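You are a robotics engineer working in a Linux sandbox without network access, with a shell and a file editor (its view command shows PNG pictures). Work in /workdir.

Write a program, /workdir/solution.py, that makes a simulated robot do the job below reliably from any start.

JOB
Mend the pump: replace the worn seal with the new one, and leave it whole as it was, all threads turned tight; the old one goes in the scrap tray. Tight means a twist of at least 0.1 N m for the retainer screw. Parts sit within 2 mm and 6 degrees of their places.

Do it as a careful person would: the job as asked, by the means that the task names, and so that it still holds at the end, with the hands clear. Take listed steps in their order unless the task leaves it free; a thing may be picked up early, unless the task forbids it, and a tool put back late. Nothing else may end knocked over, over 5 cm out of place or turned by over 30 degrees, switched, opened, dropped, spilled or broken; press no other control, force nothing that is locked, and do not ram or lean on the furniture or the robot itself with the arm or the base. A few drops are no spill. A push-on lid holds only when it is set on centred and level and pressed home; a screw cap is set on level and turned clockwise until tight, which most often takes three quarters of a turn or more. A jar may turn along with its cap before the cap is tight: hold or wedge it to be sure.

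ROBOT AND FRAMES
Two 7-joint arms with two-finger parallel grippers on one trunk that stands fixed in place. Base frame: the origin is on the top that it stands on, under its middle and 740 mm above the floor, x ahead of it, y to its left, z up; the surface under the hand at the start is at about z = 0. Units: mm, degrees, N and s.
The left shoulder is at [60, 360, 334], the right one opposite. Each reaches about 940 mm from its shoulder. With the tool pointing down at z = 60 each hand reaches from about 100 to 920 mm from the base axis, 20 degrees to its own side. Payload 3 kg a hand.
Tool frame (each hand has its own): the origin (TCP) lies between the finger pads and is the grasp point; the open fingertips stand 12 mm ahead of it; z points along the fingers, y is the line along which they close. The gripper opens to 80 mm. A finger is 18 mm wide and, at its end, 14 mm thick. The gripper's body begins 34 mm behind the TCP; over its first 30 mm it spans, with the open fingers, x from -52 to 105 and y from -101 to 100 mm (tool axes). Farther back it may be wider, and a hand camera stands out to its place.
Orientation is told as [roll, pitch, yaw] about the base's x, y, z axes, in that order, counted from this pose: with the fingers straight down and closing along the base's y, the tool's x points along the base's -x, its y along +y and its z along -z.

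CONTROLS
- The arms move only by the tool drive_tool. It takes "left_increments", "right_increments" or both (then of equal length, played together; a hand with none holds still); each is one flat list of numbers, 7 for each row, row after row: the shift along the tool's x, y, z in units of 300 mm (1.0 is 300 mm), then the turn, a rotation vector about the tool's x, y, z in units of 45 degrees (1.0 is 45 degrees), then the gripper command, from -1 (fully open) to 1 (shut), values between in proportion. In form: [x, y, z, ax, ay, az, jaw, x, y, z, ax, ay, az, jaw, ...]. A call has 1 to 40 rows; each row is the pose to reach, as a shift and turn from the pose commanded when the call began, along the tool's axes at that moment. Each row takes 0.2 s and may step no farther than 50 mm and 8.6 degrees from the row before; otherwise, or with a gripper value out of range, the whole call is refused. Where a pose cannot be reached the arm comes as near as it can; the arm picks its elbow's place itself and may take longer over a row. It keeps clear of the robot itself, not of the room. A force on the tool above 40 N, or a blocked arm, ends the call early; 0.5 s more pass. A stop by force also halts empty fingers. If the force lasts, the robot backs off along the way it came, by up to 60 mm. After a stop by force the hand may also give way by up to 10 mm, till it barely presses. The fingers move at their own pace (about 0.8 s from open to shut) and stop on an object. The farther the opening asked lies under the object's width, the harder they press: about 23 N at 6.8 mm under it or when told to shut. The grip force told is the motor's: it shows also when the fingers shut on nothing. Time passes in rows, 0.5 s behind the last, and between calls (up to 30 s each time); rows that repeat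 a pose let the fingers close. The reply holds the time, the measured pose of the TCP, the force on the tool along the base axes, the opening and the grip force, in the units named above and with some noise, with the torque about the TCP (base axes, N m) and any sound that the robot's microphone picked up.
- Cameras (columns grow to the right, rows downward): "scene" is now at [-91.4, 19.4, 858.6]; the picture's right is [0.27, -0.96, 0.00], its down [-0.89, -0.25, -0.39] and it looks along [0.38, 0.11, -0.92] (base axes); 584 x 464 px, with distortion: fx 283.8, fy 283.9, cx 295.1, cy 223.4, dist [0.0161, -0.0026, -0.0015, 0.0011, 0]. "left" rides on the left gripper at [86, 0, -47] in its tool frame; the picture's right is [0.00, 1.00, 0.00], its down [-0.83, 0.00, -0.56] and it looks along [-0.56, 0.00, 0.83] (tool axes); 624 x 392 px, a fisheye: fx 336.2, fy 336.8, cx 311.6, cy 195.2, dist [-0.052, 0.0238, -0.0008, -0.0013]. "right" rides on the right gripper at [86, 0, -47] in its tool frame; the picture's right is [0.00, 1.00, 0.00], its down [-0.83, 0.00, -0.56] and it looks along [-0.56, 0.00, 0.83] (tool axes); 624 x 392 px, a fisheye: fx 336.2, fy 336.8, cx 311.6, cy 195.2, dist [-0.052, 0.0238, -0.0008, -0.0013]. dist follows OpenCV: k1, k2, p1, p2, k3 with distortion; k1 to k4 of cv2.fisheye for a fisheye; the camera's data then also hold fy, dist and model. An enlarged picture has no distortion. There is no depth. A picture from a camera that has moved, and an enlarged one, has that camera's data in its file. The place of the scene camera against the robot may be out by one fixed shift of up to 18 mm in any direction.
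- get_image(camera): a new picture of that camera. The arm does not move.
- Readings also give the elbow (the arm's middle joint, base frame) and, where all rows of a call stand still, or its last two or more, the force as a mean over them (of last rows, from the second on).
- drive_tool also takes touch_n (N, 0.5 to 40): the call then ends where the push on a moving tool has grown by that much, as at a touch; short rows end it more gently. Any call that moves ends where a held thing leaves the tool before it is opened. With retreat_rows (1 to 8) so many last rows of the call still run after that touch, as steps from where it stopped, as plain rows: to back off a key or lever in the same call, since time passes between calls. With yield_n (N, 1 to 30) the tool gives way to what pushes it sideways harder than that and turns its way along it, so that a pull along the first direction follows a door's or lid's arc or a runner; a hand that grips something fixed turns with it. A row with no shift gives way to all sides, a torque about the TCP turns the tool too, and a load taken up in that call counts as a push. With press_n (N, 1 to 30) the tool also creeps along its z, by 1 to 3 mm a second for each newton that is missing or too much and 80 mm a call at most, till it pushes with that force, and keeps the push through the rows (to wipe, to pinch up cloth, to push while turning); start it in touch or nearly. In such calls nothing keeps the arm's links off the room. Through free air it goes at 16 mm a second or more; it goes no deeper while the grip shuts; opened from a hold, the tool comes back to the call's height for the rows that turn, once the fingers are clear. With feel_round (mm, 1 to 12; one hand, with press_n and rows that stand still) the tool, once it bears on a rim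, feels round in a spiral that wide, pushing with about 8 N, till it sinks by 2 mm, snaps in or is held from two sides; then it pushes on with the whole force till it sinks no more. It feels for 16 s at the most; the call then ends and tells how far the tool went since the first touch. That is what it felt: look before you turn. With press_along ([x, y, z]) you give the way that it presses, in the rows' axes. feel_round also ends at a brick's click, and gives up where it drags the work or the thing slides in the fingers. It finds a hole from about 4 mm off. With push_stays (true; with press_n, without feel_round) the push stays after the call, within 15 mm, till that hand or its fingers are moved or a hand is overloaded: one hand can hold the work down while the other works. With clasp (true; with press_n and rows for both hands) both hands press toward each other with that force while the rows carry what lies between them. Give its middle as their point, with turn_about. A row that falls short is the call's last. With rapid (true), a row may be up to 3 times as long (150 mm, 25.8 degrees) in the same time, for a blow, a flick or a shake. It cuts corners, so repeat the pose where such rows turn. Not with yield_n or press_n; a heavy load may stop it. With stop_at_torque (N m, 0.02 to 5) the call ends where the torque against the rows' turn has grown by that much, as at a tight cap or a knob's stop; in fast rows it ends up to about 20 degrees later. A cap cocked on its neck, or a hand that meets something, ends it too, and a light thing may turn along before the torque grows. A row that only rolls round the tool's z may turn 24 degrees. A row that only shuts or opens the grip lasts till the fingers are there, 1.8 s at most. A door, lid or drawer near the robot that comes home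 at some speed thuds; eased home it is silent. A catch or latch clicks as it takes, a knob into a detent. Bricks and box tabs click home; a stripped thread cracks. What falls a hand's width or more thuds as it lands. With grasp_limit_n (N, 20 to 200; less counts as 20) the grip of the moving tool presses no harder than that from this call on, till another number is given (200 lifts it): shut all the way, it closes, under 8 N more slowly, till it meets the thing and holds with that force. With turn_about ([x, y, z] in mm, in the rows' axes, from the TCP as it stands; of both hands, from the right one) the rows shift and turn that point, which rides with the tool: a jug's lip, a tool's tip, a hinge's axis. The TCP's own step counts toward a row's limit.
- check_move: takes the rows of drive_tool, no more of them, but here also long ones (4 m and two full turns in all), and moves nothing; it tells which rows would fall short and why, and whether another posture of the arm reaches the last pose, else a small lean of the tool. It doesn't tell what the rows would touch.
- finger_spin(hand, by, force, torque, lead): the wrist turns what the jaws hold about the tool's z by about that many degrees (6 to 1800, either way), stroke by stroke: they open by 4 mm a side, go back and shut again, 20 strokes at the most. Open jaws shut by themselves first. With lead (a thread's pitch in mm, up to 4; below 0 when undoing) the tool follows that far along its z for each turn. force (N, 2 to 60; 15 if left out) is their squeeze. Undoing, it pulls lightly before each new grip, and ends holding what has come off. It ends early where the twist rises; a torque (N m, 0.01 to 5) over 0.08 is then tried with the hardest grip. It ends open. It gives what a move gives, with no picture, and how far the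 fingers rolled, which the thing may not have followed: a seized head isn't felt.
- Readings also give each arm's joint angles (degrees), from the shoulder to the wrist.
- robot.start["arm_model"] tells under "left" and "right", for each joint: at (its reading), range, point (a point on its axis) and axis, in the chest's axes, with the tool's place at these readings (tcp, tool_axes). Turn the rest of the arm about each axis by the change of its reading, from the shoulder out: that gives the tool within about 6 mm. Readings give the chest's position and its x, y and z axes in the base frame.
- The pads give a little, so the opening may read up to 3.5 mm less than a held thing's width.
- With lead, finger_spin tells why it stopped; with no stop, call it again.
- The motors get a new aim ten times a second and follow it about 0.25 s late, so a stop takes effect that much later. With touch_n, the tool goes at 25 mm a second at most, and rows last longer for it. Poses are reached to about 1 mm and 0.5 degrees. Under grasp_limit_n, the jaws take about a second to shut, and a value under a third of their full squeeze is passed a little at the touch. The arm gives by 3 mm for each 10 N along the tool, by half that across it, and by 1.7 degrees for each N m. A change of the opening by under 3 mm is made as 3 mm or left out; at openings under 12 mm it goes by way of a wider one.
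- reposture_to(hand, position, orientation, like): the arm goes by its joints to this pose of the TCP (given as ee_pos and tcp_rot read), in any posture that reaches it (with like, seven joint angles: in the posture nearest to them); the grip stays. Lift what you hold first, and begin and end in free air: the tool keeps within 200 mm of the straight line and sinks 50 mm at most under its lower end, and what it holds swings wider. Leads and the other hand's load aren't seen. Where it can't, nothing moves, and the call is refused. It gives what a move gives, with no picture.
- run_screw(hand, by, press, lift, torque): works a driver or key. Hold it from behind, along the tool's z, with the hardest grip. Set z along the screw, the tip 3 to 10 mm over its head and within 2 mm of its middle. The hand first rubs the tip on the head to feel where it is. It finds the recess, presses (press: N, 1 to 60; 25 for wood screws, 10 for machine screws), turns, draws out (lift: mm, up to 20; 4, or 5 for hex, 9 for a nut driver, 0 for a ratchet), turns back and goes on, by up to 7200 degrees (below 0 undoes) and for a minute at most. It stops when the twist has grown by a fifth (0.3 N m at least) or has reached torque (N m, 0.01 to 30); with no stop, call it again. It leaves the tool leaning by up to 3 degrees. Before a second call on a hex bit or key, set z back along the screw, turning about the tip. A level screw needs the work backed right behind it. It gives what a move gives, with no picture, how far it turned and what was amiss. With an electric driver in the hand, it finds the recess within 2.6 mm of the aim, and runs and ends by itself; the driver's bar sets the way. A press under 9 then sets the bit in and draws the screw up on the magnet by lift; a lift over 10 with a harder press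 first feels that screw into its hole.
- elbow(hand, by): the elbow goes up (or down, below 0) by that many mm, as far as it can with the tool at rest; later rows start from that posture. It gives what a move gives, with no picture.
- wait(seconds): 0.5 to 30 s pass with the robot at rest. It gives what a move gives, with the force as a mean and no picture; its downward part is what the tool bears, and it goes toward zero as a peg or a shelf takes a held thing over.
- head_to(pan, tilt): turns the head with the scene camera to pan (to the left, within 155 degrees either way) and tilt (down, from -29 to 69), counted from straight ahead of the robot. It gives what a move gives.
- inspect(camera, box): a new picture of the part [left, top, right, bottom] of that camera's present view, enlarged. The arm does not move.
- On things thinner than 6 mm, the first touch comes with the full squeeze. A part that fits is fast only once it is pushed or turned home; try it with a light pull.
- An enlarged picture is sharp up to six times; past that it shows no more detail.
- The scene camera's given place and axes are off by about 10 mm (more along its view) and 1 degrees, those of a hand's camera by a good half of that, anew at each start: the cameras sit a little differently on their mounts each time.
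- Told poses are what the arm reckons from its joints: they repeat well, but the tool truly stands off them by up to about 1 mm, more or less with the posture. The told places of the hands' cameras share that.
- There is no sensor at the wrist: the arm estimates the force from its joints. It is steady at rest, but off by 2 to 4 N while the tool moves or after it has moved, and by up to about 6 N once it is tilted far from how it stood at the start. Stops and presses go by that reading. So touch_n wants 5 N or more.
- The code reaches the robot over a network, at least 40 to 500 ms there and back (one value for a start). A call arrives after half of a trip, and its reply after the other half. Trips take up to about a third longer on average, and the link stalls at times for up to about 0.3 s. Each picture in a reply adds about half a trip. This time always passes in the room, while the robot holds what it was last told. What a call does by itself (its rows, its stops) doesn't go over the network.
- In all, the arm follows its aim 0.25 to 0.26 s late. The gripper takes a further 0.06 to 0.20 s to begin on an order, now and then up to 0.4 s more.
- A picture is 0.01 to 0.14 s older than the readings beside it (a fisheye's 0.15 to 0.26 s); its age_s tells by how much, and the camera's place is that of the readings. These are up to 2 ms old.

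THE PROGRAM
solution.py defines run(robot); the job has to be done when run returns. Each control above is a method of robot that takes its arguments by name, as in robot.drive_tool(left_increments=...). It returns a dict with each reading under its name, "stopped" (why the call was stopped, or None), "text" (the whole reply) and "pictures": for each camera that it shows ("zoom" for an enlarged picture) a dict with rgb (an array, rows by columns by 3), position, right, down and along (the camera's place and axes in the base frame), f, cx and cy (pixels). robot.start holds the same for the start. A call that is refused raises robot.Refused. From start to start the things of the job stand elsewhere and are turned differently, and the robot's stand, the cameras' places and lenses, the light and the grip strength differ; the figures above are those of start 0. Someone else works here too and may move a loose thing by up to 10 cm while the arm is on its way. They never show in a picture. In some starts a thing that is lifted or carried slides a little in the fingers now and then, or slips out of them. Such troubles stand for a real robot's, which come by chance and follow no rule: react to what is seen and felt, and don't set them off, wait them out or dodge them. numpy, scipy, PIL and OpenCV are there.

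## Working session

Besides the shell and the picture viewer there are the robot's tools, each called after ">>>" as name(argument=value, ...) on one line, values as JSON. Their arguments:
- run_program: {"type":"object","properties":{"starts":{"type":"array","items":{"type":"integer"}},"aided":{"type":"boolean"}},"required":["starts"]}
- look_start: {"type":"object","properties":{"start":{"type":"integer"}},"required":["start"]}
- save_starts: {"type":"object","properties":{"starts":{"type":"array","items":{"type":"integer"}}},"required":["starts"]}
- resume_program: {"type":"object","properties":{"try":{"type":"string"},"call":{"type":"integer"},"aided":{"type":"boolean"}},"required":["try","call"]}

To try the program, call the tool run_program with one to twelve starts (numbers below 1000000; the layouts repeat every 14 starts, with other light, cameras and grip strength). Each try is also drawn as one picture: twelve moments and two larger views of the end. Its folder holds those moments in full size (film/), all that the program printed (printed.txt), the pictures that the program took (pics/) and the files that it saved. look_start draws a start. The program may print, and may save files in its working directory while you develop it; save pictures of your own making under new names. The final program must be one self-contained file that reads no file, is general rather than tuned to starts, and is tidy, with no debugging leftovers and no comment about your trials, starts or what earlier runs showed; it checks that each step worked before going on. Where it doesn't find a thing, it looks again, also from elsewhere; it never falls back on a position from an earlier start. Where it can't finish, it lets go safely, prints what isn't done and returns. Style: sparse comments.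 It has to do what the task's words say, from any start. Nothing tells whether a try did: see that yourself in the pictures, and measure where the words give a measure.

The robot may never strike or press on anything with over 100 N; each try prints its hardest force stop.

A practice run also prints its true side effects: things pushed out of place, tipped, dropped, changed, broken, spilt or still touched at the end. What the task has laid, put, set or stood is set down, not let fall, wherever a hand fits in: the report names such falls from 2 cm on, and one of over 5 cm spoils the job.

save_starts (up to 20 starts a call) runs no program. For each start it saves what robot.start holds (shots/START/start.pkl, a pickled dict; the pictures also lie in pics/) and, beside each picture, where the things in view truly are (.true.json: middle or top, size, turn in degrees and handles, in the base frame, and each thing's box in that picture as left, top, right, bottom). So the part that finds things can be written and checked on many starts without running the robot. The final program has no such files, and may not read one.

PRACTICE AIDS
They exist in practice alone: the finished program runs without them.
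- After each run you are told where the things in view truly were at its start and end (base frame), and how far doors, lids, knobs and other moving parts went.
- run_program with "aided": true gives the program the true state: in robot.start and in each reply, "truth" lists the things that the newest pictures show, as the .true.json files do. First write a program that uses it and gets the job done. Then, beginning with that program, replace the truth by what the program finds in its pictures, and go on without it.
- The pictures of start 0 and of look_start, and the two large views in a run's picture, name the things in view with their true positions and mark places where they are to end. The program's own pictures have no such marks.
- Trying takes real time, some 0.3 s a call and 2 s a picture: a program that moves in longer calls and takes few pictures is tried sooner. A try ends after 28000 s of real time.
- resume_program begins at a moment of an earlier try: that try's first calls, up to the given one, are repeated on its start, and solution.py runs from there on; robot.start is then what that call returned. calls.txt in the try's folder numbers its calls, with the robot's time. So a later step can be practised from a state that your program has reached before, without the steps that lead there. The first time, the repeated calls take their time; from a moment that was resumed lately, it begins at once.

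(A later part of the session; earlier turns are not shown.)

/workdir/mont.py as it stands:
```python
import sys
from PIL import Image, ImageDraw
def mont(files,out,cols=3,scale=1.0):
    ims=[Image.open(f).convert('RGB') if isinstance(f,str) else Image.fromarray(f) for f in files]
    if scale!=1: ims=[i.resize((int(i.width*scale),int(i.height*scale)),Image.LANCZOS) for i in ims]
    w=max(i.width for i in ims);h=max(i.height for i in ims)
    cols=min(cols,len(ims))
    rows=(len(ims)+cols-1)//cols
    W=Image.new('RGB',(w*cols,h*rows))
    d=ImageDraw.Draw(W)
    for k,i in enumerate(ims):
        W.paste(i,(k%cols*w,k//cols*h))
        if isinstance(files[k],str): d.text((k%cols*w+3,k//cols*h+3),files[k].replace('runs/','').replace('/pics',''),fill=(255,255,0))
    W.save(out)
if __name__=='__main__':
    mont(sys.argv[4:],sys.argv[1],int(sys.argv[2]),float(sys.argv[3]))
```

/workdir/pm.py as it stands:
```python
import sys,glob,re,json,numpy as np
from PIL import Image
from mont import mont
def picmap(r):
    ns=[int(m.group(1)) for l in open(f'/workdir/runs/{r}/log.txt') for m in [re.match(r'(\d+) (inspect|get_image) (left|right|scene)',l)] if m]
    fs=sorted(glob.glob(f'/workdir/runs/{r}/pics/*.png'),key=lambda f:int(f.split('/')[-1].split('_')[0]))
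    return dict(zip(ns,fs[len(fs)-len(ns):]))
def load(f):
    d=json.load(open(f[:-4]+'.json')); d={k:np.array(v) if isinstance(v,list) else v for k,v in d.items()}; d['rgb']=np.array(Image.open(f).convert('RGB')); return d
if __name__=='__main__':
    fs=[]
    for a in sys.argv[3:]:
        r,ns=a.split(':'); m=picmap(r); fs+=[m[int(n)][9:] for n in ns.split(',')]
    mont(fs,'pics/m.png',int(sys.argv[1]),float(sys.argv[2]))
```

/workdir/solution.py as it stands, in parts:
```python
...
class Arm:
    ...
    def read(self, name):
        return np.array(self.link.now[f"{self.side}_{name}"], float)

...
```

>>> run_program(starts=[56000,56001,56002,56003,56004,56006,56007,56008,56010,56011,56012,56013])

```text
start 56000: the program ran to its end; ended at 977 s after 435 calls; force stops 0; side effects: none; picture: runs/070_start56000/film.png
truly, at the start (base frame, mm): new seal middle [250.0, -260.0, 20.0], turned -90.0 degrees; finned cylinder middle [190.0, -40.0, 134.0], turned -90.0 degrees; cup seal leaflet middle [483.0, 404.0, 133.0], turned -93.0 degrees; electric cross screwdriver middle [211.0, 390.0, 159.0], turned -90.0 degrees
truly, at the end (base frame, mm): new seal middle [191.0, -40.0, 134.0], turned -155.0 degrees; seal retainer middle [191.0, -40.0, 139.0], turned -90.0 degrees; finned cylinder middle [190.0, -40.0, 134.0], turned -90.0 degrees; retainer screw middle [190.0, -40.0, 137.0], turned 11.0 degrees; worn seal middle [259.0, 597.0, 8.0], turned 150.0 degrees; scrap tray top [250.0, 600.0, 4.0], turned 180.0 degrees; electric cross screwdriver middle [213.0, 390.0, 159.0], turned -90.0 degrees; cup seal leaflet middle [483.0, 404.0, 133.0], turned -93.0 degrees
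truly, parts that move: way bar (green end pushed in: it drives in; red: o slides from -5 (shut) to 5 (open) mm: -5 at the start, -5 to 5 on the way, -5 at the end; electric cross screwdriver shaft turns from 0 (shut) to 360 (open) degrees: -0 at the start, -0 to 6338.5 on the way, 4376.6 at the end
The pump is mended.

start 56001: the program ran to its end; ended at 1375 s after 616 calls; force stops 0; side effects: none; picture: runs/070_start56001/film.png
truly, at the start (base frame, mm): new seal middle [250.0, -260.0, 20.0], turned -90.0 degrees; finned cylinder middle [190.0, -40.0, 134.0], turned -90.0 degrees; scrap tray top [250.0, 600.0, 4.0], turned -180.0 degrees; cup seal leaflet middle [497.0, 444.0, 133.0], turned -79.0 degrees; electric cross screwdriver middle [211.0, 390.0, 159.0], turned -90.0 degrees; way bar (green end pushed in: it drives in; red: o middle [216.0, 390.0, 108.0], slid to -5.0 (shut -5.0, open 5.0); electric cross screwdriver shaft middle [210.0, 390.0, 55.0], turned to -0.0 degrees (shut 0.0, open 360.0)
truly, at the end (base frame, mm): new seal middle [190.0, -41.0, 134.0], turned -162.0 degrees; seal retainer middle [190.0, -41.0, 139.0], turned -91.0 degrees; finned cylinder middle [190.0, -41.0, 134.0], turned -91.0 degrees; worn seal middle [260.0, 635.0, 8.0], turned 111.0 degrees; scrap tray top [250.0, 600.0, 4.0], turned 180.0 degrees; electric cross screwdriver middle [212.0, 389.0, 159.0], turned -90.0 degrees
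truly, parts that move: way bar (green end pushed in: it drives in; red: o slides from -5 (shut) to 5 (open) mm: -5 at the start, -5 to 5 on the way, -5 at the end; electric cross screwdriver shaft turns from 0 (shut) to 360 (open) degrees: -0 at the start, -0 to 5314.1 on the way, 3057.9 at the end
The worn seal fell into the tray and was not set down.
The pump is mended.

start 56002: the program ran to its end; ended at 562 s after 293 calls; force stops 0; side effects: none; picture: runs/070_start56002/film.png
truly, at the start (base frame, mm): new seal middle [250.0, -310.0, 20.0], turned -90.0 degrees; finned cylinder middle [190.0, -90.0, 134.0], turned -90.0 degrees; scrap tray top [250.0, 550.0, 4.0], turned 180.0 degrees; cup seal leaflet middle [473.0, 410.0, 133.0], turned -89.0 degrees; electric cross screwdriver middle [211.0, 340.0, 159.0], turned -90.0 degrees; tool block middle [210.0, 340.0, 35.0], turned -90.0 degrees; returned twin pump middle [181.0, -30.0, 120.0], turned -90.0 degrees
truly, at the end (base frame, mm): new seal middle [191.0, -90.0, 134.0], turned -155.0 degrees; seal retainer middle [191.0, -90.0, 139.0], turned -90.0 degrees; finned cylinder middle [191.0, -90.0, 134.0], turned -90.0 degrees; retainer screw middle [190.0, -90.0, 137.0], turned -130.0 degrees; worn seal middle [253.0, 550.0, 8.0], turned 148.0 degrees; scrap tray top [250.0, 550.0, 4.0], turned 180.0 degrees; electric cross screwdriver middle [210.0, 339.0, 159.0], turned -90.0 degrees; cup seal leaflet middle [473.0, 410.0, 133.0], turned -89.0 degrees
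truly, parts that move: way bar (green end pushed in: it drives in; red: o slides from -5 (shut) to 5 (open) mm: -5 at the start, -5 to 5 on the way, -5 at the end; electric cross screwdriver shaft turns from 0 (shut) to 360 (open) degrees: -0 at the start, -0 to 5809.2 on the way, 3513.1 at the end
The pump is mended.

start 56003: the program ran to its end; ended at 525 s after 283 calls; force stops 0; side effects: none; picture: runs/070_start56003/film.png
truly, at the start (base frame, mm): new seal middle [250.0, -260.0, 20.0], turned -90.0 degrees; finned cylinder middle [190.0, -40.0, 134.0], turned -90.0 degrees; scrap tray top [250.0, 600.0, 4.0], turned -180.0 degrees; cup seal leaflet middle [492.0, 430.0, 133.0], turned -96.0 degrees; electric cross screwdriver middle [211.0, 390.0, 159.0], turned -90.0 degrees
truly, at the end (base frame, mm): new seal middle [189.0, -41.0, 134.0], turned -155.0 degrees; seal retainer middle [189.0, -41.0, 139.0], turned -94.0 degrees; finned cylinder middle [190.0, -41.0, 134.0], turned -90.0 degrees; retainer screw middle [189.0, -40.0, 137.0], turned -90.0 degrees; worn seal middle [255.0, 597.0, 8.0], turned 148.0 degrees; scrap tray top [250.0, 600.0, 4.0], turned 180.0 degrees; electric cross screwdriver middle [211.0, 390.0, 159.0], turned -90.0 degrees
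truly, parts that move: way bar (green end pushed in: it drives in; red: o slides from -5 (shut) to 5 (open) mm: -5 at the start, -5 to 5 on the way, -5 at the end; electric cross screwdriver shaft turns from 0 (shut) to 360 (open) degrees: -0 at the start, -0 to 5885.1 on the way, 3645 at the end
The pump is mended.

start 56004: the program ran to its end; ended at 775 s after 409 calls; force stops 0; side effects: none; picture: runs/070_start56004/film.png
truly, at the start (base frame, mm): new seal middle [250.0, -260.0, 20.0], turned -90.0 degrees; finned cylinder middle [190.0, -40.0, 134.0], turned -90.0 degrees; scrap tray top [250.0, 600.0, 4.0], turned -180.0 degrees; cup seal leaflet middle [514.0, 377.0, 133.0], turned -100.0 degrees; electric cross screwdriver middle [211.0, 390.0, 159.0], turned -90.0 degrees
truly, at the end (base frame, mm): finned cylinder middle [190.0, -40.0, 134.0], turned -90.0 degrees; worn seal middle [256.0, 600.0, 8.0], turned 149.0 degrees; scrap tray top [250.0, 600.0, 4.0], turned 180.0 degrees; electric cross screwdriver middle [207.0, 390.0, 159.0], turned -90.0 degrees; cup seal leaflet middle [514.0, 377.0, 133.0], turned -100.0 degrees
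truly, parts that move: way bar (green end pushed in: it drives in; red: o slides from -5 (shut) to 5 (open) mm: -5 at the start, -5 to 5 on the way, -5 at the end; electric cross screwdriver shaft turns from 0 (shut) to 360 (open) degrees: -0 at the start, -0 to 5630.6 on the way, 3404 at the end
The pump is mended.

start 56006: the program ran to its end; ended at 617 s after 290 calls; force stops 0; side effects: none; picture: runs/070_start56006/film.png
truly, at the start (base frame, mm): new seal middle [250.0, -260.0, 20.0], turned -90.0 degrees; finned cylinder middle [190.0, -40.0, 134.0], turned -90.0 degrees; cup seal leaflet middle [478.0, 365.0, 133.0], turned -103.0 degrees; electric cross screwdriver middle [211.0, 390.0, 159.0], turned -90.0 degrees
truly, at the end (base frame, mm): new seal middle [190.0, -40.0, 134.0], turned -156.0 degrees; seal retainer middle [190.0, -40.0, 139.0], turned -91.0 degrees; finned cylinder middle [190.0, -40.0, 134.0], turned -90.0 degrees; retainer screw middle [189.0, -40.0, 137.0], turned -73.0 degrees; worn seal middle [256.0, 601.0, 8.0], turned 150.0 degrees; scrap tray top [250.0, 600.0, 4.0], turned -180.0 degrees; cup seal leaflet middle [478.0, 365.0, 133.0], turned -103.0 degrees; electric cross screwdriver middle [208.0, 391.0, 159.0], turned -90.0 degrees
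truly, parts that move: way bar (green end pushed in: it drives in; red: o slides from -5 (shut) to 5 (open) mm: -5 at the start, -5 to 5 on the way, -5 at the end; electric cross screwdriver shaft turns from 0 (shut) to 360 (open) degrees: -0 at the start, -0 to 6614.2 on the way, 4377.2 at the end
The pump is mended.

start 56007: the program ran to its end; ended at 562 s after 289 calls; force stops 0; side effects: none; picture: runs/070_start56007/film.png
truly, at the start (base frame, mm): new seal middle [250.0, -260.0, 20.0], turned -90.0 degrees; finned cylinder middle [190.0, -40.0, 134.0], turned -90.0 degrees; scrap tray top [250.0, 600.0, 4.0], turned -180.0 degrees; cup seal leaflet middle [454.0, 336.0, 133.0], turned -80.0 degrees; electric cross screwdriver middle [211.0, 390.0, 159.0], turned -90.0 degrees; way bar (green end pushed in: it drives in; red: o middle [216.0, 390.0, 108.0], slid to -5.0 (shut -5.0, open 5.0)
truly, at the end (base frame, mm): new seal middle [191.0, -40.0, 134.0], turned -159.0 degrees; seal retainer middle [191.0, -40.0, 139.0], turned -90.0 degrees; finned cylinder middle [191.0, -40.0, 134.0], turned -90.0 degrees; retainer screw middle [190.0, -40.0, 137.0], turned -143.0 degrees; worn seal middle [256.0, 599.0, 8.0], turned 150.0 degrees; scrap tray top [250.0, 600.0, 4.0], turned -180.0 degrees; cup seal leaflet middle [454.0, 336.0, 133.0], turned -80.0 degrees; electric cross screwdriver middle [209.0, 391.0, 159.0], turned -90.0 degrees
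truly, parts that move: way bar (green end pushed in: it drives in; red: o slides from -5 (shut) to 5 (open) mm: -5 at the start, -5 to 5 on the way, -5 at the end; electric cross screwdriver shaft turns from 0 (shut) to 360 (open) degrees: -0 at the start, -0 to 6183.7 on the way, 3948.3 at the end
The pump is mended.

start 56008: the program ran to its end; ended at 713 s after 342 calls; force stops 0; side effects: none; picture: runs/070_start56008/film.png
truly, at the start (base frame, mm): new seal middle [250.0, -260.0, 20.0], turned -90.0 degrees; finned cylinder middle [190.0, -40.0, 134.0], turned -90.0 degrees; scrap tray top [250.0, 600.0, 4.0], turned -180.0 degrees; cup seal leaflet middle [443.0, 465.0, 133.0], turned -97.0 degrees; electric cross screwdriver middle [211.0, 390.0, 159.0], turned -90.0 degrees
truly, at the end (base frame, mm): new seal middle [190.0, -40.0, 134.0], turned -162.0 degrees; seal retainer middle [190.0, -40.0, 139.0], turned -91.0 degrees; finned cylinder middle [190.0, -40.0, 134.0], turned -90.0 degrees; worn seal middle [255.0, 601.0, 8.0], turned -115.0 degrees; scrap tray top [250.0, 600.0, 4.0], turned -180.0 degrees; electric cross screwdriver middle [212.0, 388.0, 159.0], turned -91.0 degrees
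truly, parts that move: way bar (green end pushed in: it drives in; red: o slides from -5 (shut) to 5 (open) mm: -5 at the start, -5 to 5 on the way, -5 at the end; electric cross screwdriver shaft turns from 0 (shut) to 360 (open) degrees: -0 at the start, -0 to 5616.7 on the way, 3421.3 at the end
The pump is mended.

start 56010: the program ran to its end; ended at 589 s after 319 calls; force stops 0; side effects: none; picture: runs/070_start56010/film.png
truly, at the start (base frame, mm): new seal middle [250.0, -260.0, 20.0], turned -90.0 degrees; finned cylinder middle [190.0, -40.0, 134.0], turned -90.0 degrees; cup seal leaflet middle [513.0, 336.0, 133.0], turned -84.0 degrees; electric cross screwdriver middle [211.0, 390.0, 159.0], turned -90.0 degrees
truly, at the end (base frame, mm): finned cylinder middle [189.0, -40.0, 134.0], turned -90.0 degrees; worn seal middle [255.0, 599.0, 8.0], turned 146.0 degrees; scrap tray top [250.0, 600.0, 4.0], turned -180.0 degrees; cup seal leaflet middle [513.0, 336.0, 133.0], turned -84.0 degrees; electric cross screwdriver middle [209.0, 393.0, 159.0], turned -90.0 degrees
truly, parts that move: way bar (green end pushed in: it drives in; red: o slides from -5 (shut) to 5 (open) mm: -5 at the start, -5 to 5 on the way, -5 at the end; electric cross screwdriver shaft turns from 0 (shut) to 360 (open) degrees: -0 at the start, -0 to 4241.2 on the way, 2006.8 at the end
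The pump is mended.

start 56011: the program ran to its end; ended at 632 s after 319 calls; force stops 0; side effects: none; picture: runs/070_start56011/film.png
truly, at the start (base frame, mm): new seal middle [250.0, -310.0, 20.0], turned -90.0 degrees; finned cylinder middle [190.0, -90.0, 134.0], turned -90.0 degrees; scrap tray top [250.0, 550.0, 4.0], turned -180.0 degrees; cup seal leaflet middle [522.0, 214.0, 133.0], turned -77.0 degrees; electric cross screwdriver middle [211.0, 340.0, 159.0], turned -90.0 degrees; way bar (green end pushed in: it drives in; red: o middle [216.0, 340.0, 108.0], slid to -5.0 (shut -5.0, open 5.0)
truly, at the end (base frame, mm): new seal middle [190.0, -89.0, 134.0], turned -157.0 degrees; seal retainer middle [190.0, -90.0, 139.0], turned -127.0 degrees; finned cylinder middle [189.0, -90.0, 134.0], turned -90.0 degrees; retainer screw middle [189.0, -90.0, 137.0], turned -161.0 degrees; worn seal middle [254.0, 550.0, 8.0], turned 149.0 degrees; scrap tray top [250.0, 550.0, 4.0], turned 180.0 degrees; cup seal leaflet middle [522.0, 214.0, 133.0], turned -77.0 degrees; electric cross screwdriver middle [208.0, 341.0, 159.0], turned -90.0 degrees
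truly, parts that move: way bar (green end pushed in: it drives in; red: o slides from -5 (shut) to 5 (open) mm: -5 at the start, -5 to 5 on the way, -5 at the end; electric cross screwdriver shaft turns from 0 (shut) to 360 (open) degrees: -0 at the start, -0 to 6566.9 on the way, 4279.3 at the end
The pump is mended.

start 56012: the program ran to its end; ended at 568 s after 307 calls; force stops 0; side effects: none; picture: runs/070_start56012/film.png
truly, at the start (base frame, mm): new seal middle [200.0, -310.0, 20.0], turned -90.0 degrees; finned cylinder middle [140.0, -90.0, 134.0], turned -90.0 degrees; scrap tray top [200.0, 550.0, 4.0], turned -180.0 degrees; cup seal leaflet middle [404.0, 323.0, 133.0], turned -104.0 degrees; electric cross screwdriver middle [199.0, 333.0, 159.0], turned -101.0 degrees
truly, at the end (base frame, mm): new seal middle [141.0, -90.0, 134.0], turned -155.0 degrees; seal retainer middle [140.0, -90.0, 139.0], turned -91.0 degrees; finned cylinder middle [140.0, -90.0, 134.0], turned -90.0 degrees; retainer screw middle [140.0, -90.0, 137.0], turned 132.0 degrees; worn seal middle [204.0, 549.0, 8.0], turned 150.0 degrees; scrap tray top [200.0, 550.0, 4.0], turned -180.0 degrees; cup seal leaflet middle [404.0, 323.0, 133.0], turned -104.0 degrees; electric cross screwdriver middle [202.0, 333.0, 159.0], turned -102.0 degrees
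truly, parts that move: way bar (green end pushed in: it drives in; red: o slides from -5 (shut) to 5 (open) mm: -5 at the start, -5 to 5 on the way, -5 at the end; electric cross screwdriver shaft turns from 0 (shut) to 360 (open) degrees: -0 at the start, -0 to 7174.9 on the way, 4940.1 at the end
The pump is mended.

start 56013: the program ran to its end; ended at 592 s after 297 calls; force stops 0; side effects: none; picture: runs/070_start56013/film.png
truly, at the start (base frame, mm): new seal middle [250.0, -260.0, 20.0], turned -90.0 degrees; finned cylinder middle [190.0, -40.0, 134.0], turned -90.0 degrees; scrap tray top [250.0, 600.0, 4.0], turned -180.0 degrees; cup seal leaflet middle [466.0, 429.0, 133.0], turned -104.0 degrees; electric cross screwdriver middle [211.0, 390.0, 159.0], turned -90.0 degrees
truly, at the end (base frame, mm): new seal middle [189.0, -41.0, 134.0], turned -163.0 degrees; seal retainer middle [190.0, -41.0, 139.0], turned -84.0 degrees; finned cylinder middle [190.0, -41.0, 134.0], turned -90.0 degrees; retainer screw middle [190.0, -40.0, 137.0], turned 78.0 degrees; worn seal middle [255.0, 599.0, 8.0], turned 150.0 degrees; scrap tray top [250.0, 600.0, 4.0], turned 180.0 degrees; electric cross screwdriver middle [212.0, 388.0, 159.0], turned -91.0 degrees
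truly, parts that move: way bar (green end pushed in: it drives in; red: o slides from -5 (shut) to 5 (open) mm: -5 at the start, -5 to 5 on the way, -5 at the end; electric cross screwdriver shaft turns from 0 (shut) to 360 (open) degrees: -0 at the start, -0 to 6418.6 on the way, 4182.7 at the end
The pump is mended.
```

```bash
cd /workdir; head -c 600 runs/070_start56000/calls.txt; echo; for d in runs/070_start*; do echo "== $d"; grep -iE "run_screw" $d/calls.txt | cut -c1-170; grep -ciE "left the|leaves|slip|thud" $d/calls.txt; done; grep -ihE "left the|leaves|slip|thud" runs/070_start*/calls.txt | cut -c1-200 | head -40; cmp solution.py final_070.py && echo same
```

```text
1 0.4 s inspect
2 3.0 s drive_tool
3 5.3 s drive_tool
4 5.7 s inspect
5 9.1 s drive_tool
6 9.5 s inspect
7 12.1 s drive_tool
8 12.5 s inspect
9 15.9 s drive_tool
10 16.3 s inspect
11 18.4 s drive_tool
12 18.8 s inspect
13 21.4 s drive_tool
14 26.0 s drive_tool
15 28.0 s reposture_to
16 32.9 s drive_tool
17 36.0 s drive_tool
18 36.4 s inspect
19 40.7 s drive_tool
20 41.1 s inspect
21 43.2 s drive_tool
22 43.6 s inspect
23 47.0 s drive_tool
24 47.4 s inspect
25 49.7 s drive_tool
26 50.0 s inspect
27 53.0 s drive_tool
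28 53.4 s get_image
29 56.5 s drive_tool
30 56.9 s get_image
31 59.2 s drive_to
== runs/070_start56000
0
== runs/070_start56001
0
== runs/070_start56002
0
== runs/070_start56003
0
== runs/070_start56004
0
== runs/070_start56006
0
== runs/070_start56007
0
== runs/070_start56008
0
== runs/070_start56010
0
== runs/070_start56011
0
== runs/070_start56012
0
== runs/070_start56013
0
same
```

```bash
cd /workdir; python3 - <<'E'
import glob,json
from PIL import Image,ImageDraw
ds=sorted(glob.glob('runs/070_start*'))
m=Image.new('RGB',(4*380,3*380))
for k,d in enumerate(ds):
    zs=sorted(glob.glob(d+'/pics/*_zoom.png'),key=lambda f:int(f.split('/')[-1].split('_')[0]))
    # the last look at the pump before the cylinder is fetched
    P=[json.load(open(f[:-3]+'json')) for f in zs]
    pos=[p['position'] for p in P]
    i=len(zs)-1
    while not (pos[i][2]<180): i-=1
    while pos[i][2]<180 or pos[i][0]>300: i-=1
    im=Image.open(zs[i]).convert('RGB').resize((380,380)); ImageDraw.Draw(im).text((5,5),d[-5:]+' '+zs[i].split('/')[-1]+' of '+zs[-1].split('/')[-1],fill=(255,255,0))
    m.paste(im,(k%4*380,k//4*380))
m.save('/tmp/m.png')
E
```

```text
(no output)
```

View /tmp/m.png

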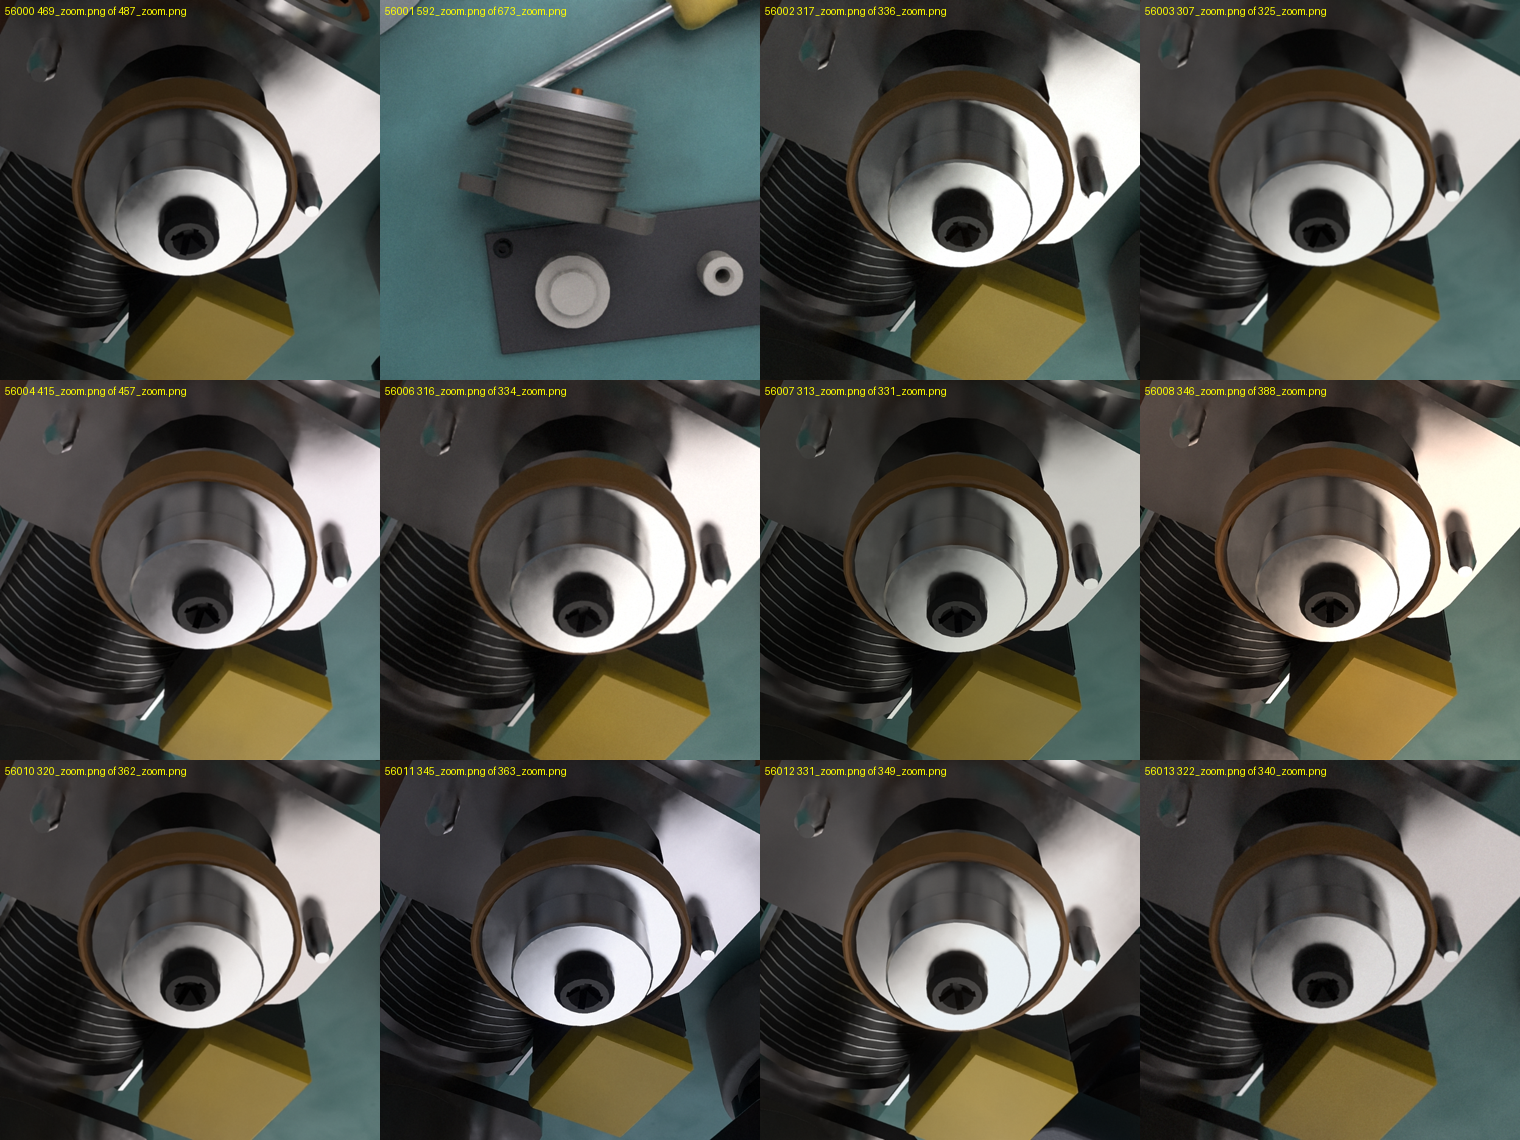

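```bash
cd /workdir; python3 - <<'E'
import glob,json
from PIL import Image,ImageDraw
ds=sorted(glob.glob('runs/070_start*'))
tiles=[]
for d in ds:
    num=lambda f:int(f.split('/')[-1].split('_')[0])
    zs=sorted(glob.glob(d+'/pics/*_zoom.png'),key=num)
    calls=open(d+'/calls.txt').read()
    down=[f for f in zs[14:] if json.load(open(f[:-3]+'json'))['along'][2]<-0.97]
    print(d[-5:],'get_image',calls.count('get_image'),'inspect',calls.count('inspect'),'search pics',[num(f) for f in down])
    tiles+=[(d[-5:],f) for f in down[::2]]
n=len(tiles); W=6; m=Image.new('RGB',(W*250,-(-n//W)*250))
for k,(s,f) in enumerate(tiles):
    im=Image.open(f).convert('RGB').resize((250,250)); ImageDraw.Draw(im).text((5,5),s+' '+f.split('/')[-1],fill=(255,255,0)); m.paste(im,(k%W*250,k//W*250))
m.save('/tmp/m.png')
E
sed -n '/def drive/,/def withdraw/p' solution.py | tail -75; head -12 solution.py; grep -n "#" solution.py
```

```text
56000 get_image 15 inspect 56 search pics [141, 173, 362, 385, 409]
56001 get_image 28 inspect 82 search pics [145, 180, 285, 288, 456, 460, 481, 484, 508, 511, 517, 520, 540, 543, 557, 560, 589, 592, 626, 629]
56002 get_image 8 inspect 46 search pics []
56003 get_image 8 inspect 44 search pics []
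56004 get_image 12 inspect 68 search pics [220, 223, 432, 435]
56006 get_image 8 inspect 44 search pics []
56007 get_image 8 inspect 44 search pics []
56008 get_image 13 inspect 51 search pics [166, 170, 364, 367]
56010 get_image 10 inspect 49 search pics [337, 340]
56011 get_image 10 inspect 50 search pics [228, 231]
56012 get_image 8 inspect 48 search pics []
56013 get_image 8 inspect 46 search pics []
    def undo_screw(self):
        self.driver.use(self.driver.drive, False)
        self.driver.use(self.driver.withdraw)
        self.come_to_pump()
        self.sight_pump(RETAINER, RETAINER_SEAT)
        self.worn.stands_at(self.left.level(self.pump, SEAL_SEAT))
        self.retainer.stands_at(self.left.level(self.pump, RETAINER_SEAT))

    def fit_seal(self):
        arm, part = self.left, self.new
        self.sight_pump(PISTON, SEAL_SEAT)
        self.travel(self.pump + [130, -40, 230], frame(185))
        for part.p in sweep(arm.look(), SEAL, arm.level(arm.p, STAND_TOP), 260, 3):
            if self.locate(part):
                break
        else:
            self.search(part)
        self.carry(part, self.install)

    def fit_retainer(self):
        self.carry(self.retainer, self.install)
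        if self.retainer.fell and not self.screw_is_in():
            self.search(self.screw)
            self.carry(self.screw, self.install)

    def fit_cylinder(self):
        self.come_to_pump()
        self.sight_pump(RETAINER, RETAINER_SEAT)
        self.carry(self.cylinder, self.install)
        self.left.rise(110)
        self.stand_back()

    def steps(self):
        driver = self.driver
        return [("find the pump", self.survey),
                ("take off the cylinder", self.remove_cylinder),
                ("undo the screw", self.undo_screw),
                ("take off the retainer", lambda: self.carry(self.retainer, self.set_aside)),
                ("scrap the worn seal", lambda: self.carry(self.worn, self.scrap)),
                ("fit the new seal", self.fit_seal),
                ("refit the retainer", self.fit_retainer),
                ("tighten the screw", lambda: driver.use(driver.drive, True)),
                ("put the driver back", lambda: driver.use(driver.put_back)),
                ("refit the cylinder", self.fit_cylinder)]

    def put_down(self, arm, spot, R):
        if arm.read("finger_gap") > 3 and arm.read("grasp_force") > 2:
            arm.swing((at_height(spot, 300), R))
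            arm.go(arm.level(spot, 13), step=3, touch_n=8)
            arm.grip(80)
            arm.rise(280)

    def give_up(self):
        """Sets down what the hands hold and takes them clear."""
        left, right, driver = self.left, self.right, self.driver
        steps = [lambda: left.rise(max(300 - left.p[2], 10), step=15), lambda: right.rise(50, step=10), driver.withdraw,
                 lambda: self.put_down(left, self.worn.rest, frame(180)), self.stand_back,
                 lambda: driver.put_back() if driver.held else self.put_down(right, self.worn.rest, frame(35))]
        for step in steps:
            with suppress(Trouble, self.link.robot.Refused):
                step()


def run(robot):
    job = Job(robot)
    todo = job.steps()
    try:
        while todo:
            todo[0][1]()
            todo.pop(0)
    except Exception as trouble:
        job.give_up()
        print(f"Stopped: {trouble}. Not done: {', '.join(name for name, _ in todo)}.")
    else:
        print("The pump is mended.")
"""Replaces a pump's cup seal. The left hand moves the parts, the right one works the electric driver."""
from contextlib import suppress
from functools import cache, cached_property
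from itertools import product

import cv2
import numpy as np
from scipy.optimize import least_squares
from scipy.spatial import KDTree
from scipy.spatial.transform import Rotation as Rot

UP = np.array([0.0, 0.0, 1.0])
79:# Heights over the bench.
83:# The pump about its piston, as x and y ranges and a height.
87:# Joint angles.
95:# Where the right hand waits: empty, with the driver, and with the driver during a search.
101:# Yaw, pitch, and how far the tool stands aside and back from what it looks at.
883:            # Propped on its bar, the driver lies on an edge; it is then rolled to bring its pad up.
1508:                    self.undo_screw()  # It may have caught its thread again.
```

View /tmp/m.png

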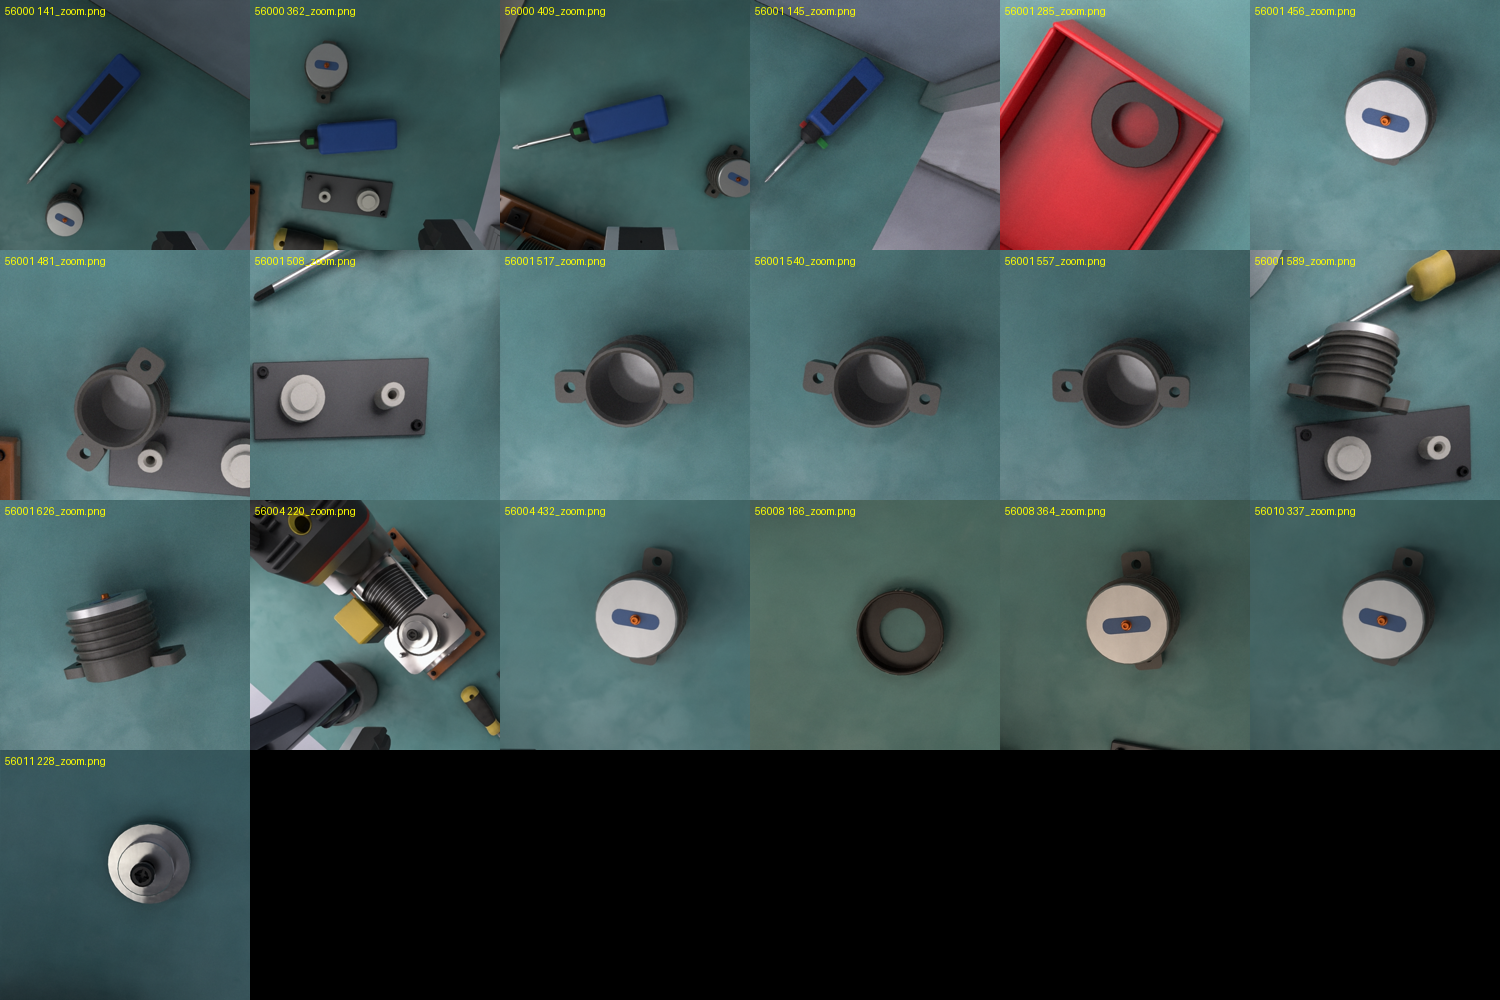

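```bash
cd /workdir; python3 - <<'E'
import glob,json
import numpy as np
from PIL import Image,ImageDraw
from pm import picmap
rows=[('56004',220),('56004',432),('56008',364),('56010',337),('56011',228)]
m=Image.new('RGB',(5*260,len(rows)*260))
for r,(s,n) in enumerate(rows):
    d='runs/070_start'+s
    num=lambda f:int(f.split('/')[-1].split('_')[0])
    zs=[f for f in sorted(glob.glob(d+'/pics/*_zoom.png'),key=num) if num(f)<=n][-5:]
    for k,f in enumerate(zs):
        im=Image.open(f).convert('RGB').resize((260,260)); ImageDraw.Draw(im).text((5,5),s+' '+str(num(f))+' '+str(np.round(json.load(open(f[:-3]+'json'))['position'])),fill=(255,255,0)); m.paste(im,(k*260,r*260))
    c=[k for k,f in picmap('070_start'+s).items() if num(f)==n][0]
    print(s,n,' '.join(l.split()[1]+l.split()[3][:3] for l in open(d+'/calls.txt').read().split('\n')[c-22:c]))
m.save('/tmp/m.png')
E
```

```text
Traceback (most recent call last):
  File "<stdin>", line 13, in <module>
  File "/workdir/pm.py", line 5, in picmap
    ns=[int(m.group(1)) for l in open(f'/workdir/runs/{r}/log.txt') for m in [re.match(r'(\d+) (inspect|get_image) (left|right|scene)',l)] if m]
                                 ~~~~^^^^^^^^^^^^^^^^^^^^^^^^^^^^^^
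FileNotFoundError: [Errno 2] No such file or directory: '/workdir/runs/070_start56004/log.txt'
```

View /tmp/m.png

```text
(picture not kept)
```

```bash
cd /workdir; python3 - <<'E'
import glob,json
import numpy as np
from PIL import Image,ImageDraw
rows=[('56004',220),('56004',432),('56008',364),('56010',337),('56011',228)]
m=Image.new('RGB',(5*260,len(rows)*260))
for r,(s,n) in enumerate(rows):
    d='runs/070_start'+s
    num=lambda f:int(f.split('/')[-1].split('_')[0])
    al=[f for f in sorted(glob.glob(d+'/pics/*_zoom.png'),key=num) if num(f)<=n]
    for k,f in enumerate(al[-5:]):
        im=Image.open(f).convert('RGB').resize((260,260)); ImageDraw.Draw(im).text((5,5),s+' '+str(num(f))+' '+str(np.round(json.load(open(f[:-3]+'json'))['position'])),fill=(255,255,0)); m.paste(im,(k*260,r*260))
    L=open(d+'/calls.txt').read().strip().split('\n'); c=[i for i,l in enumerate(L) if 'inspect' in l][len(al)-1]
    print(s,n,' '.join(l.split()[1]+l.split()[3][:3] for l in L[c-22:c+1]))
m.save('/tmp/m2.png')
E
```

```text
56004 220 292.6dri 295.4dri 296.6dri 300.5dri 300.7ins 302.2dri 304.5dri 305.8dri 307.2dri 307.4ins 308.8dri 311.5dri 312.9dri 316.8dri 317.0ins 318.7dri 320.2dri 322.9dri 324.9dri 329.1dri 329.4che 331.3dri 331.4ins
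56004 432 668.0rep 671.6dri 673.4rep 678.5dri 681.0dri 682.7dri 682.9ins 683.4che 686.7dri 686.9ins 689.5dri 692.2dri 694.0dri 696.1dri 698.5dri 700.4dri 702.3dri 705.4dri 707.3dri 707.5get 708.0che 710.5dri 710.6ins
56008 364 599.8dri 601.7rep 606.9dri 609.5dri 611.4dri 611.7ins 612.5che 615.9dri 616.2ins 619.3dri 622.1dri 624.1dri 626.3dri 628.7dri 630.4dri 631.6dri 633.6dri 636.9dri 638.9dri 639.3get 640.0che 642.4dri 642.8ins
56010 337 485.5rep 489.0dri 490.7rep 495.8dri 498.1dri 499.7dri 499.8ins 500.2che 503.3dri 503.4ins 506.2dri 508.7dri 510.2dri 512.1dri 513.8dri 515.6dri 517.4dri 520.4dri 522.1dri 522.2get 522.5che 524.7dri 524.8ins
56011 228 318.9ins 320.7dri 321.8dri 324.5dri 325.6dri 327.5dri 327.8ins 328.6che 331.3dri 331.6ins 333.0dri 335.8dri 337.3dri 338.9dri 341.1dri 343.8dri 344.9dri 348.1dri 350.1dri 350.3get 350.9che 352.9dri 353.1ins
```

View /tmp/m2.png

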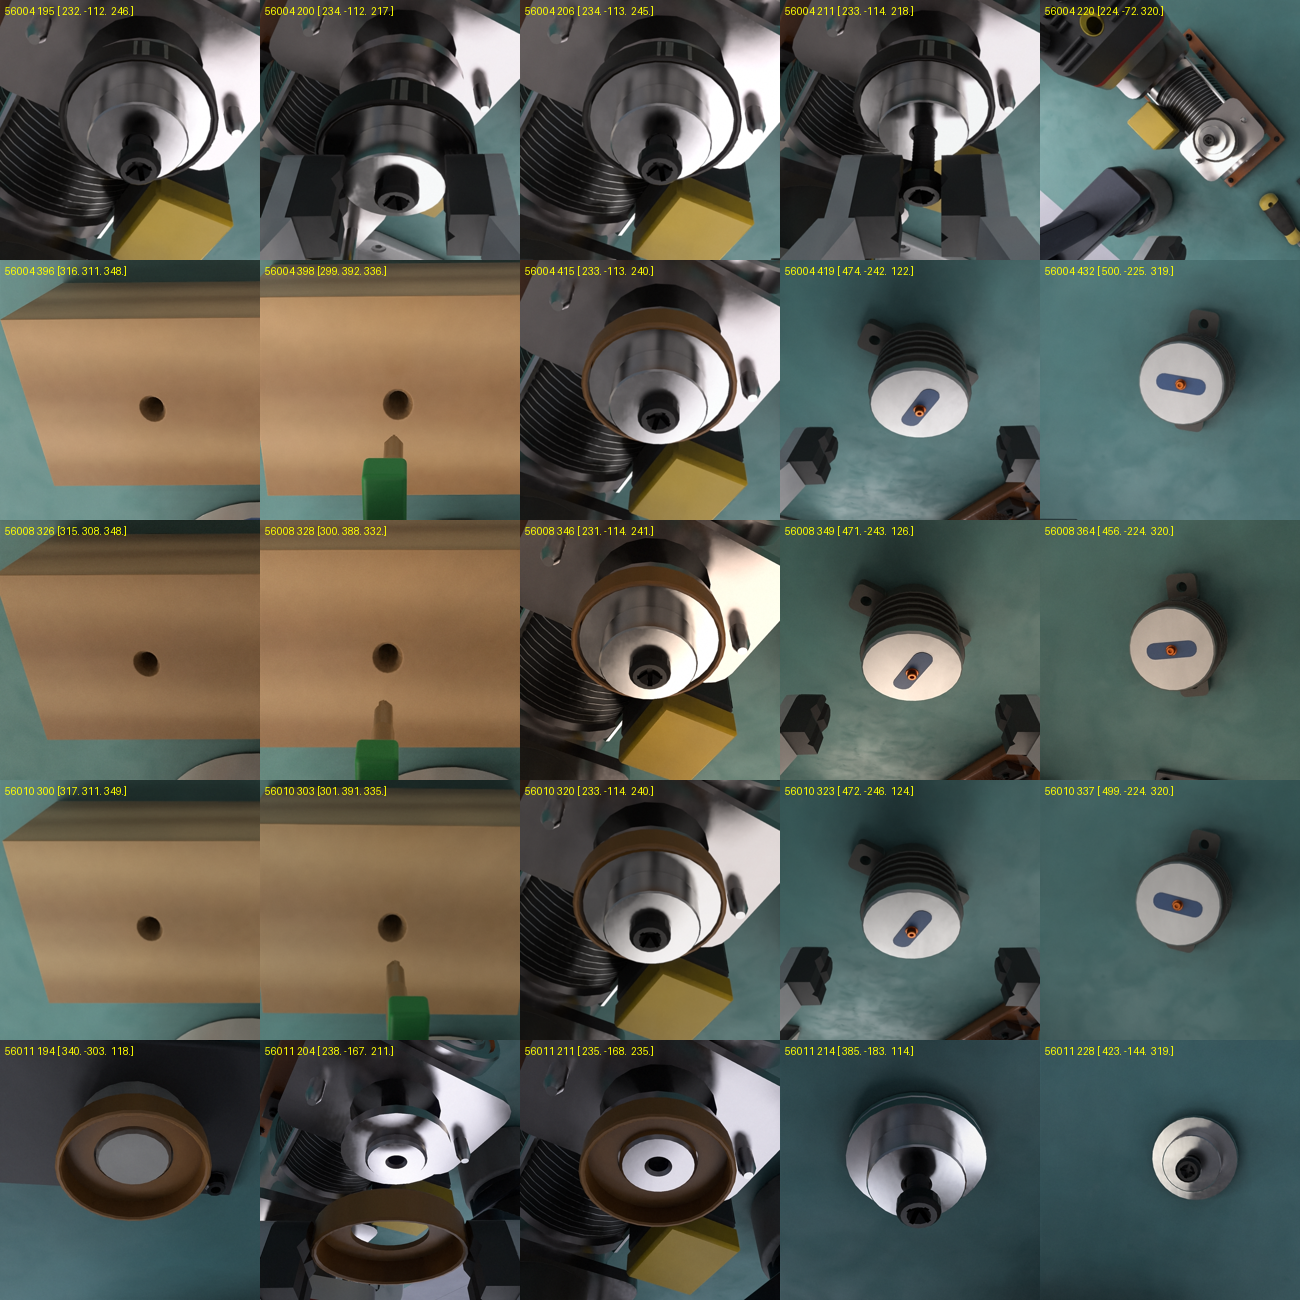

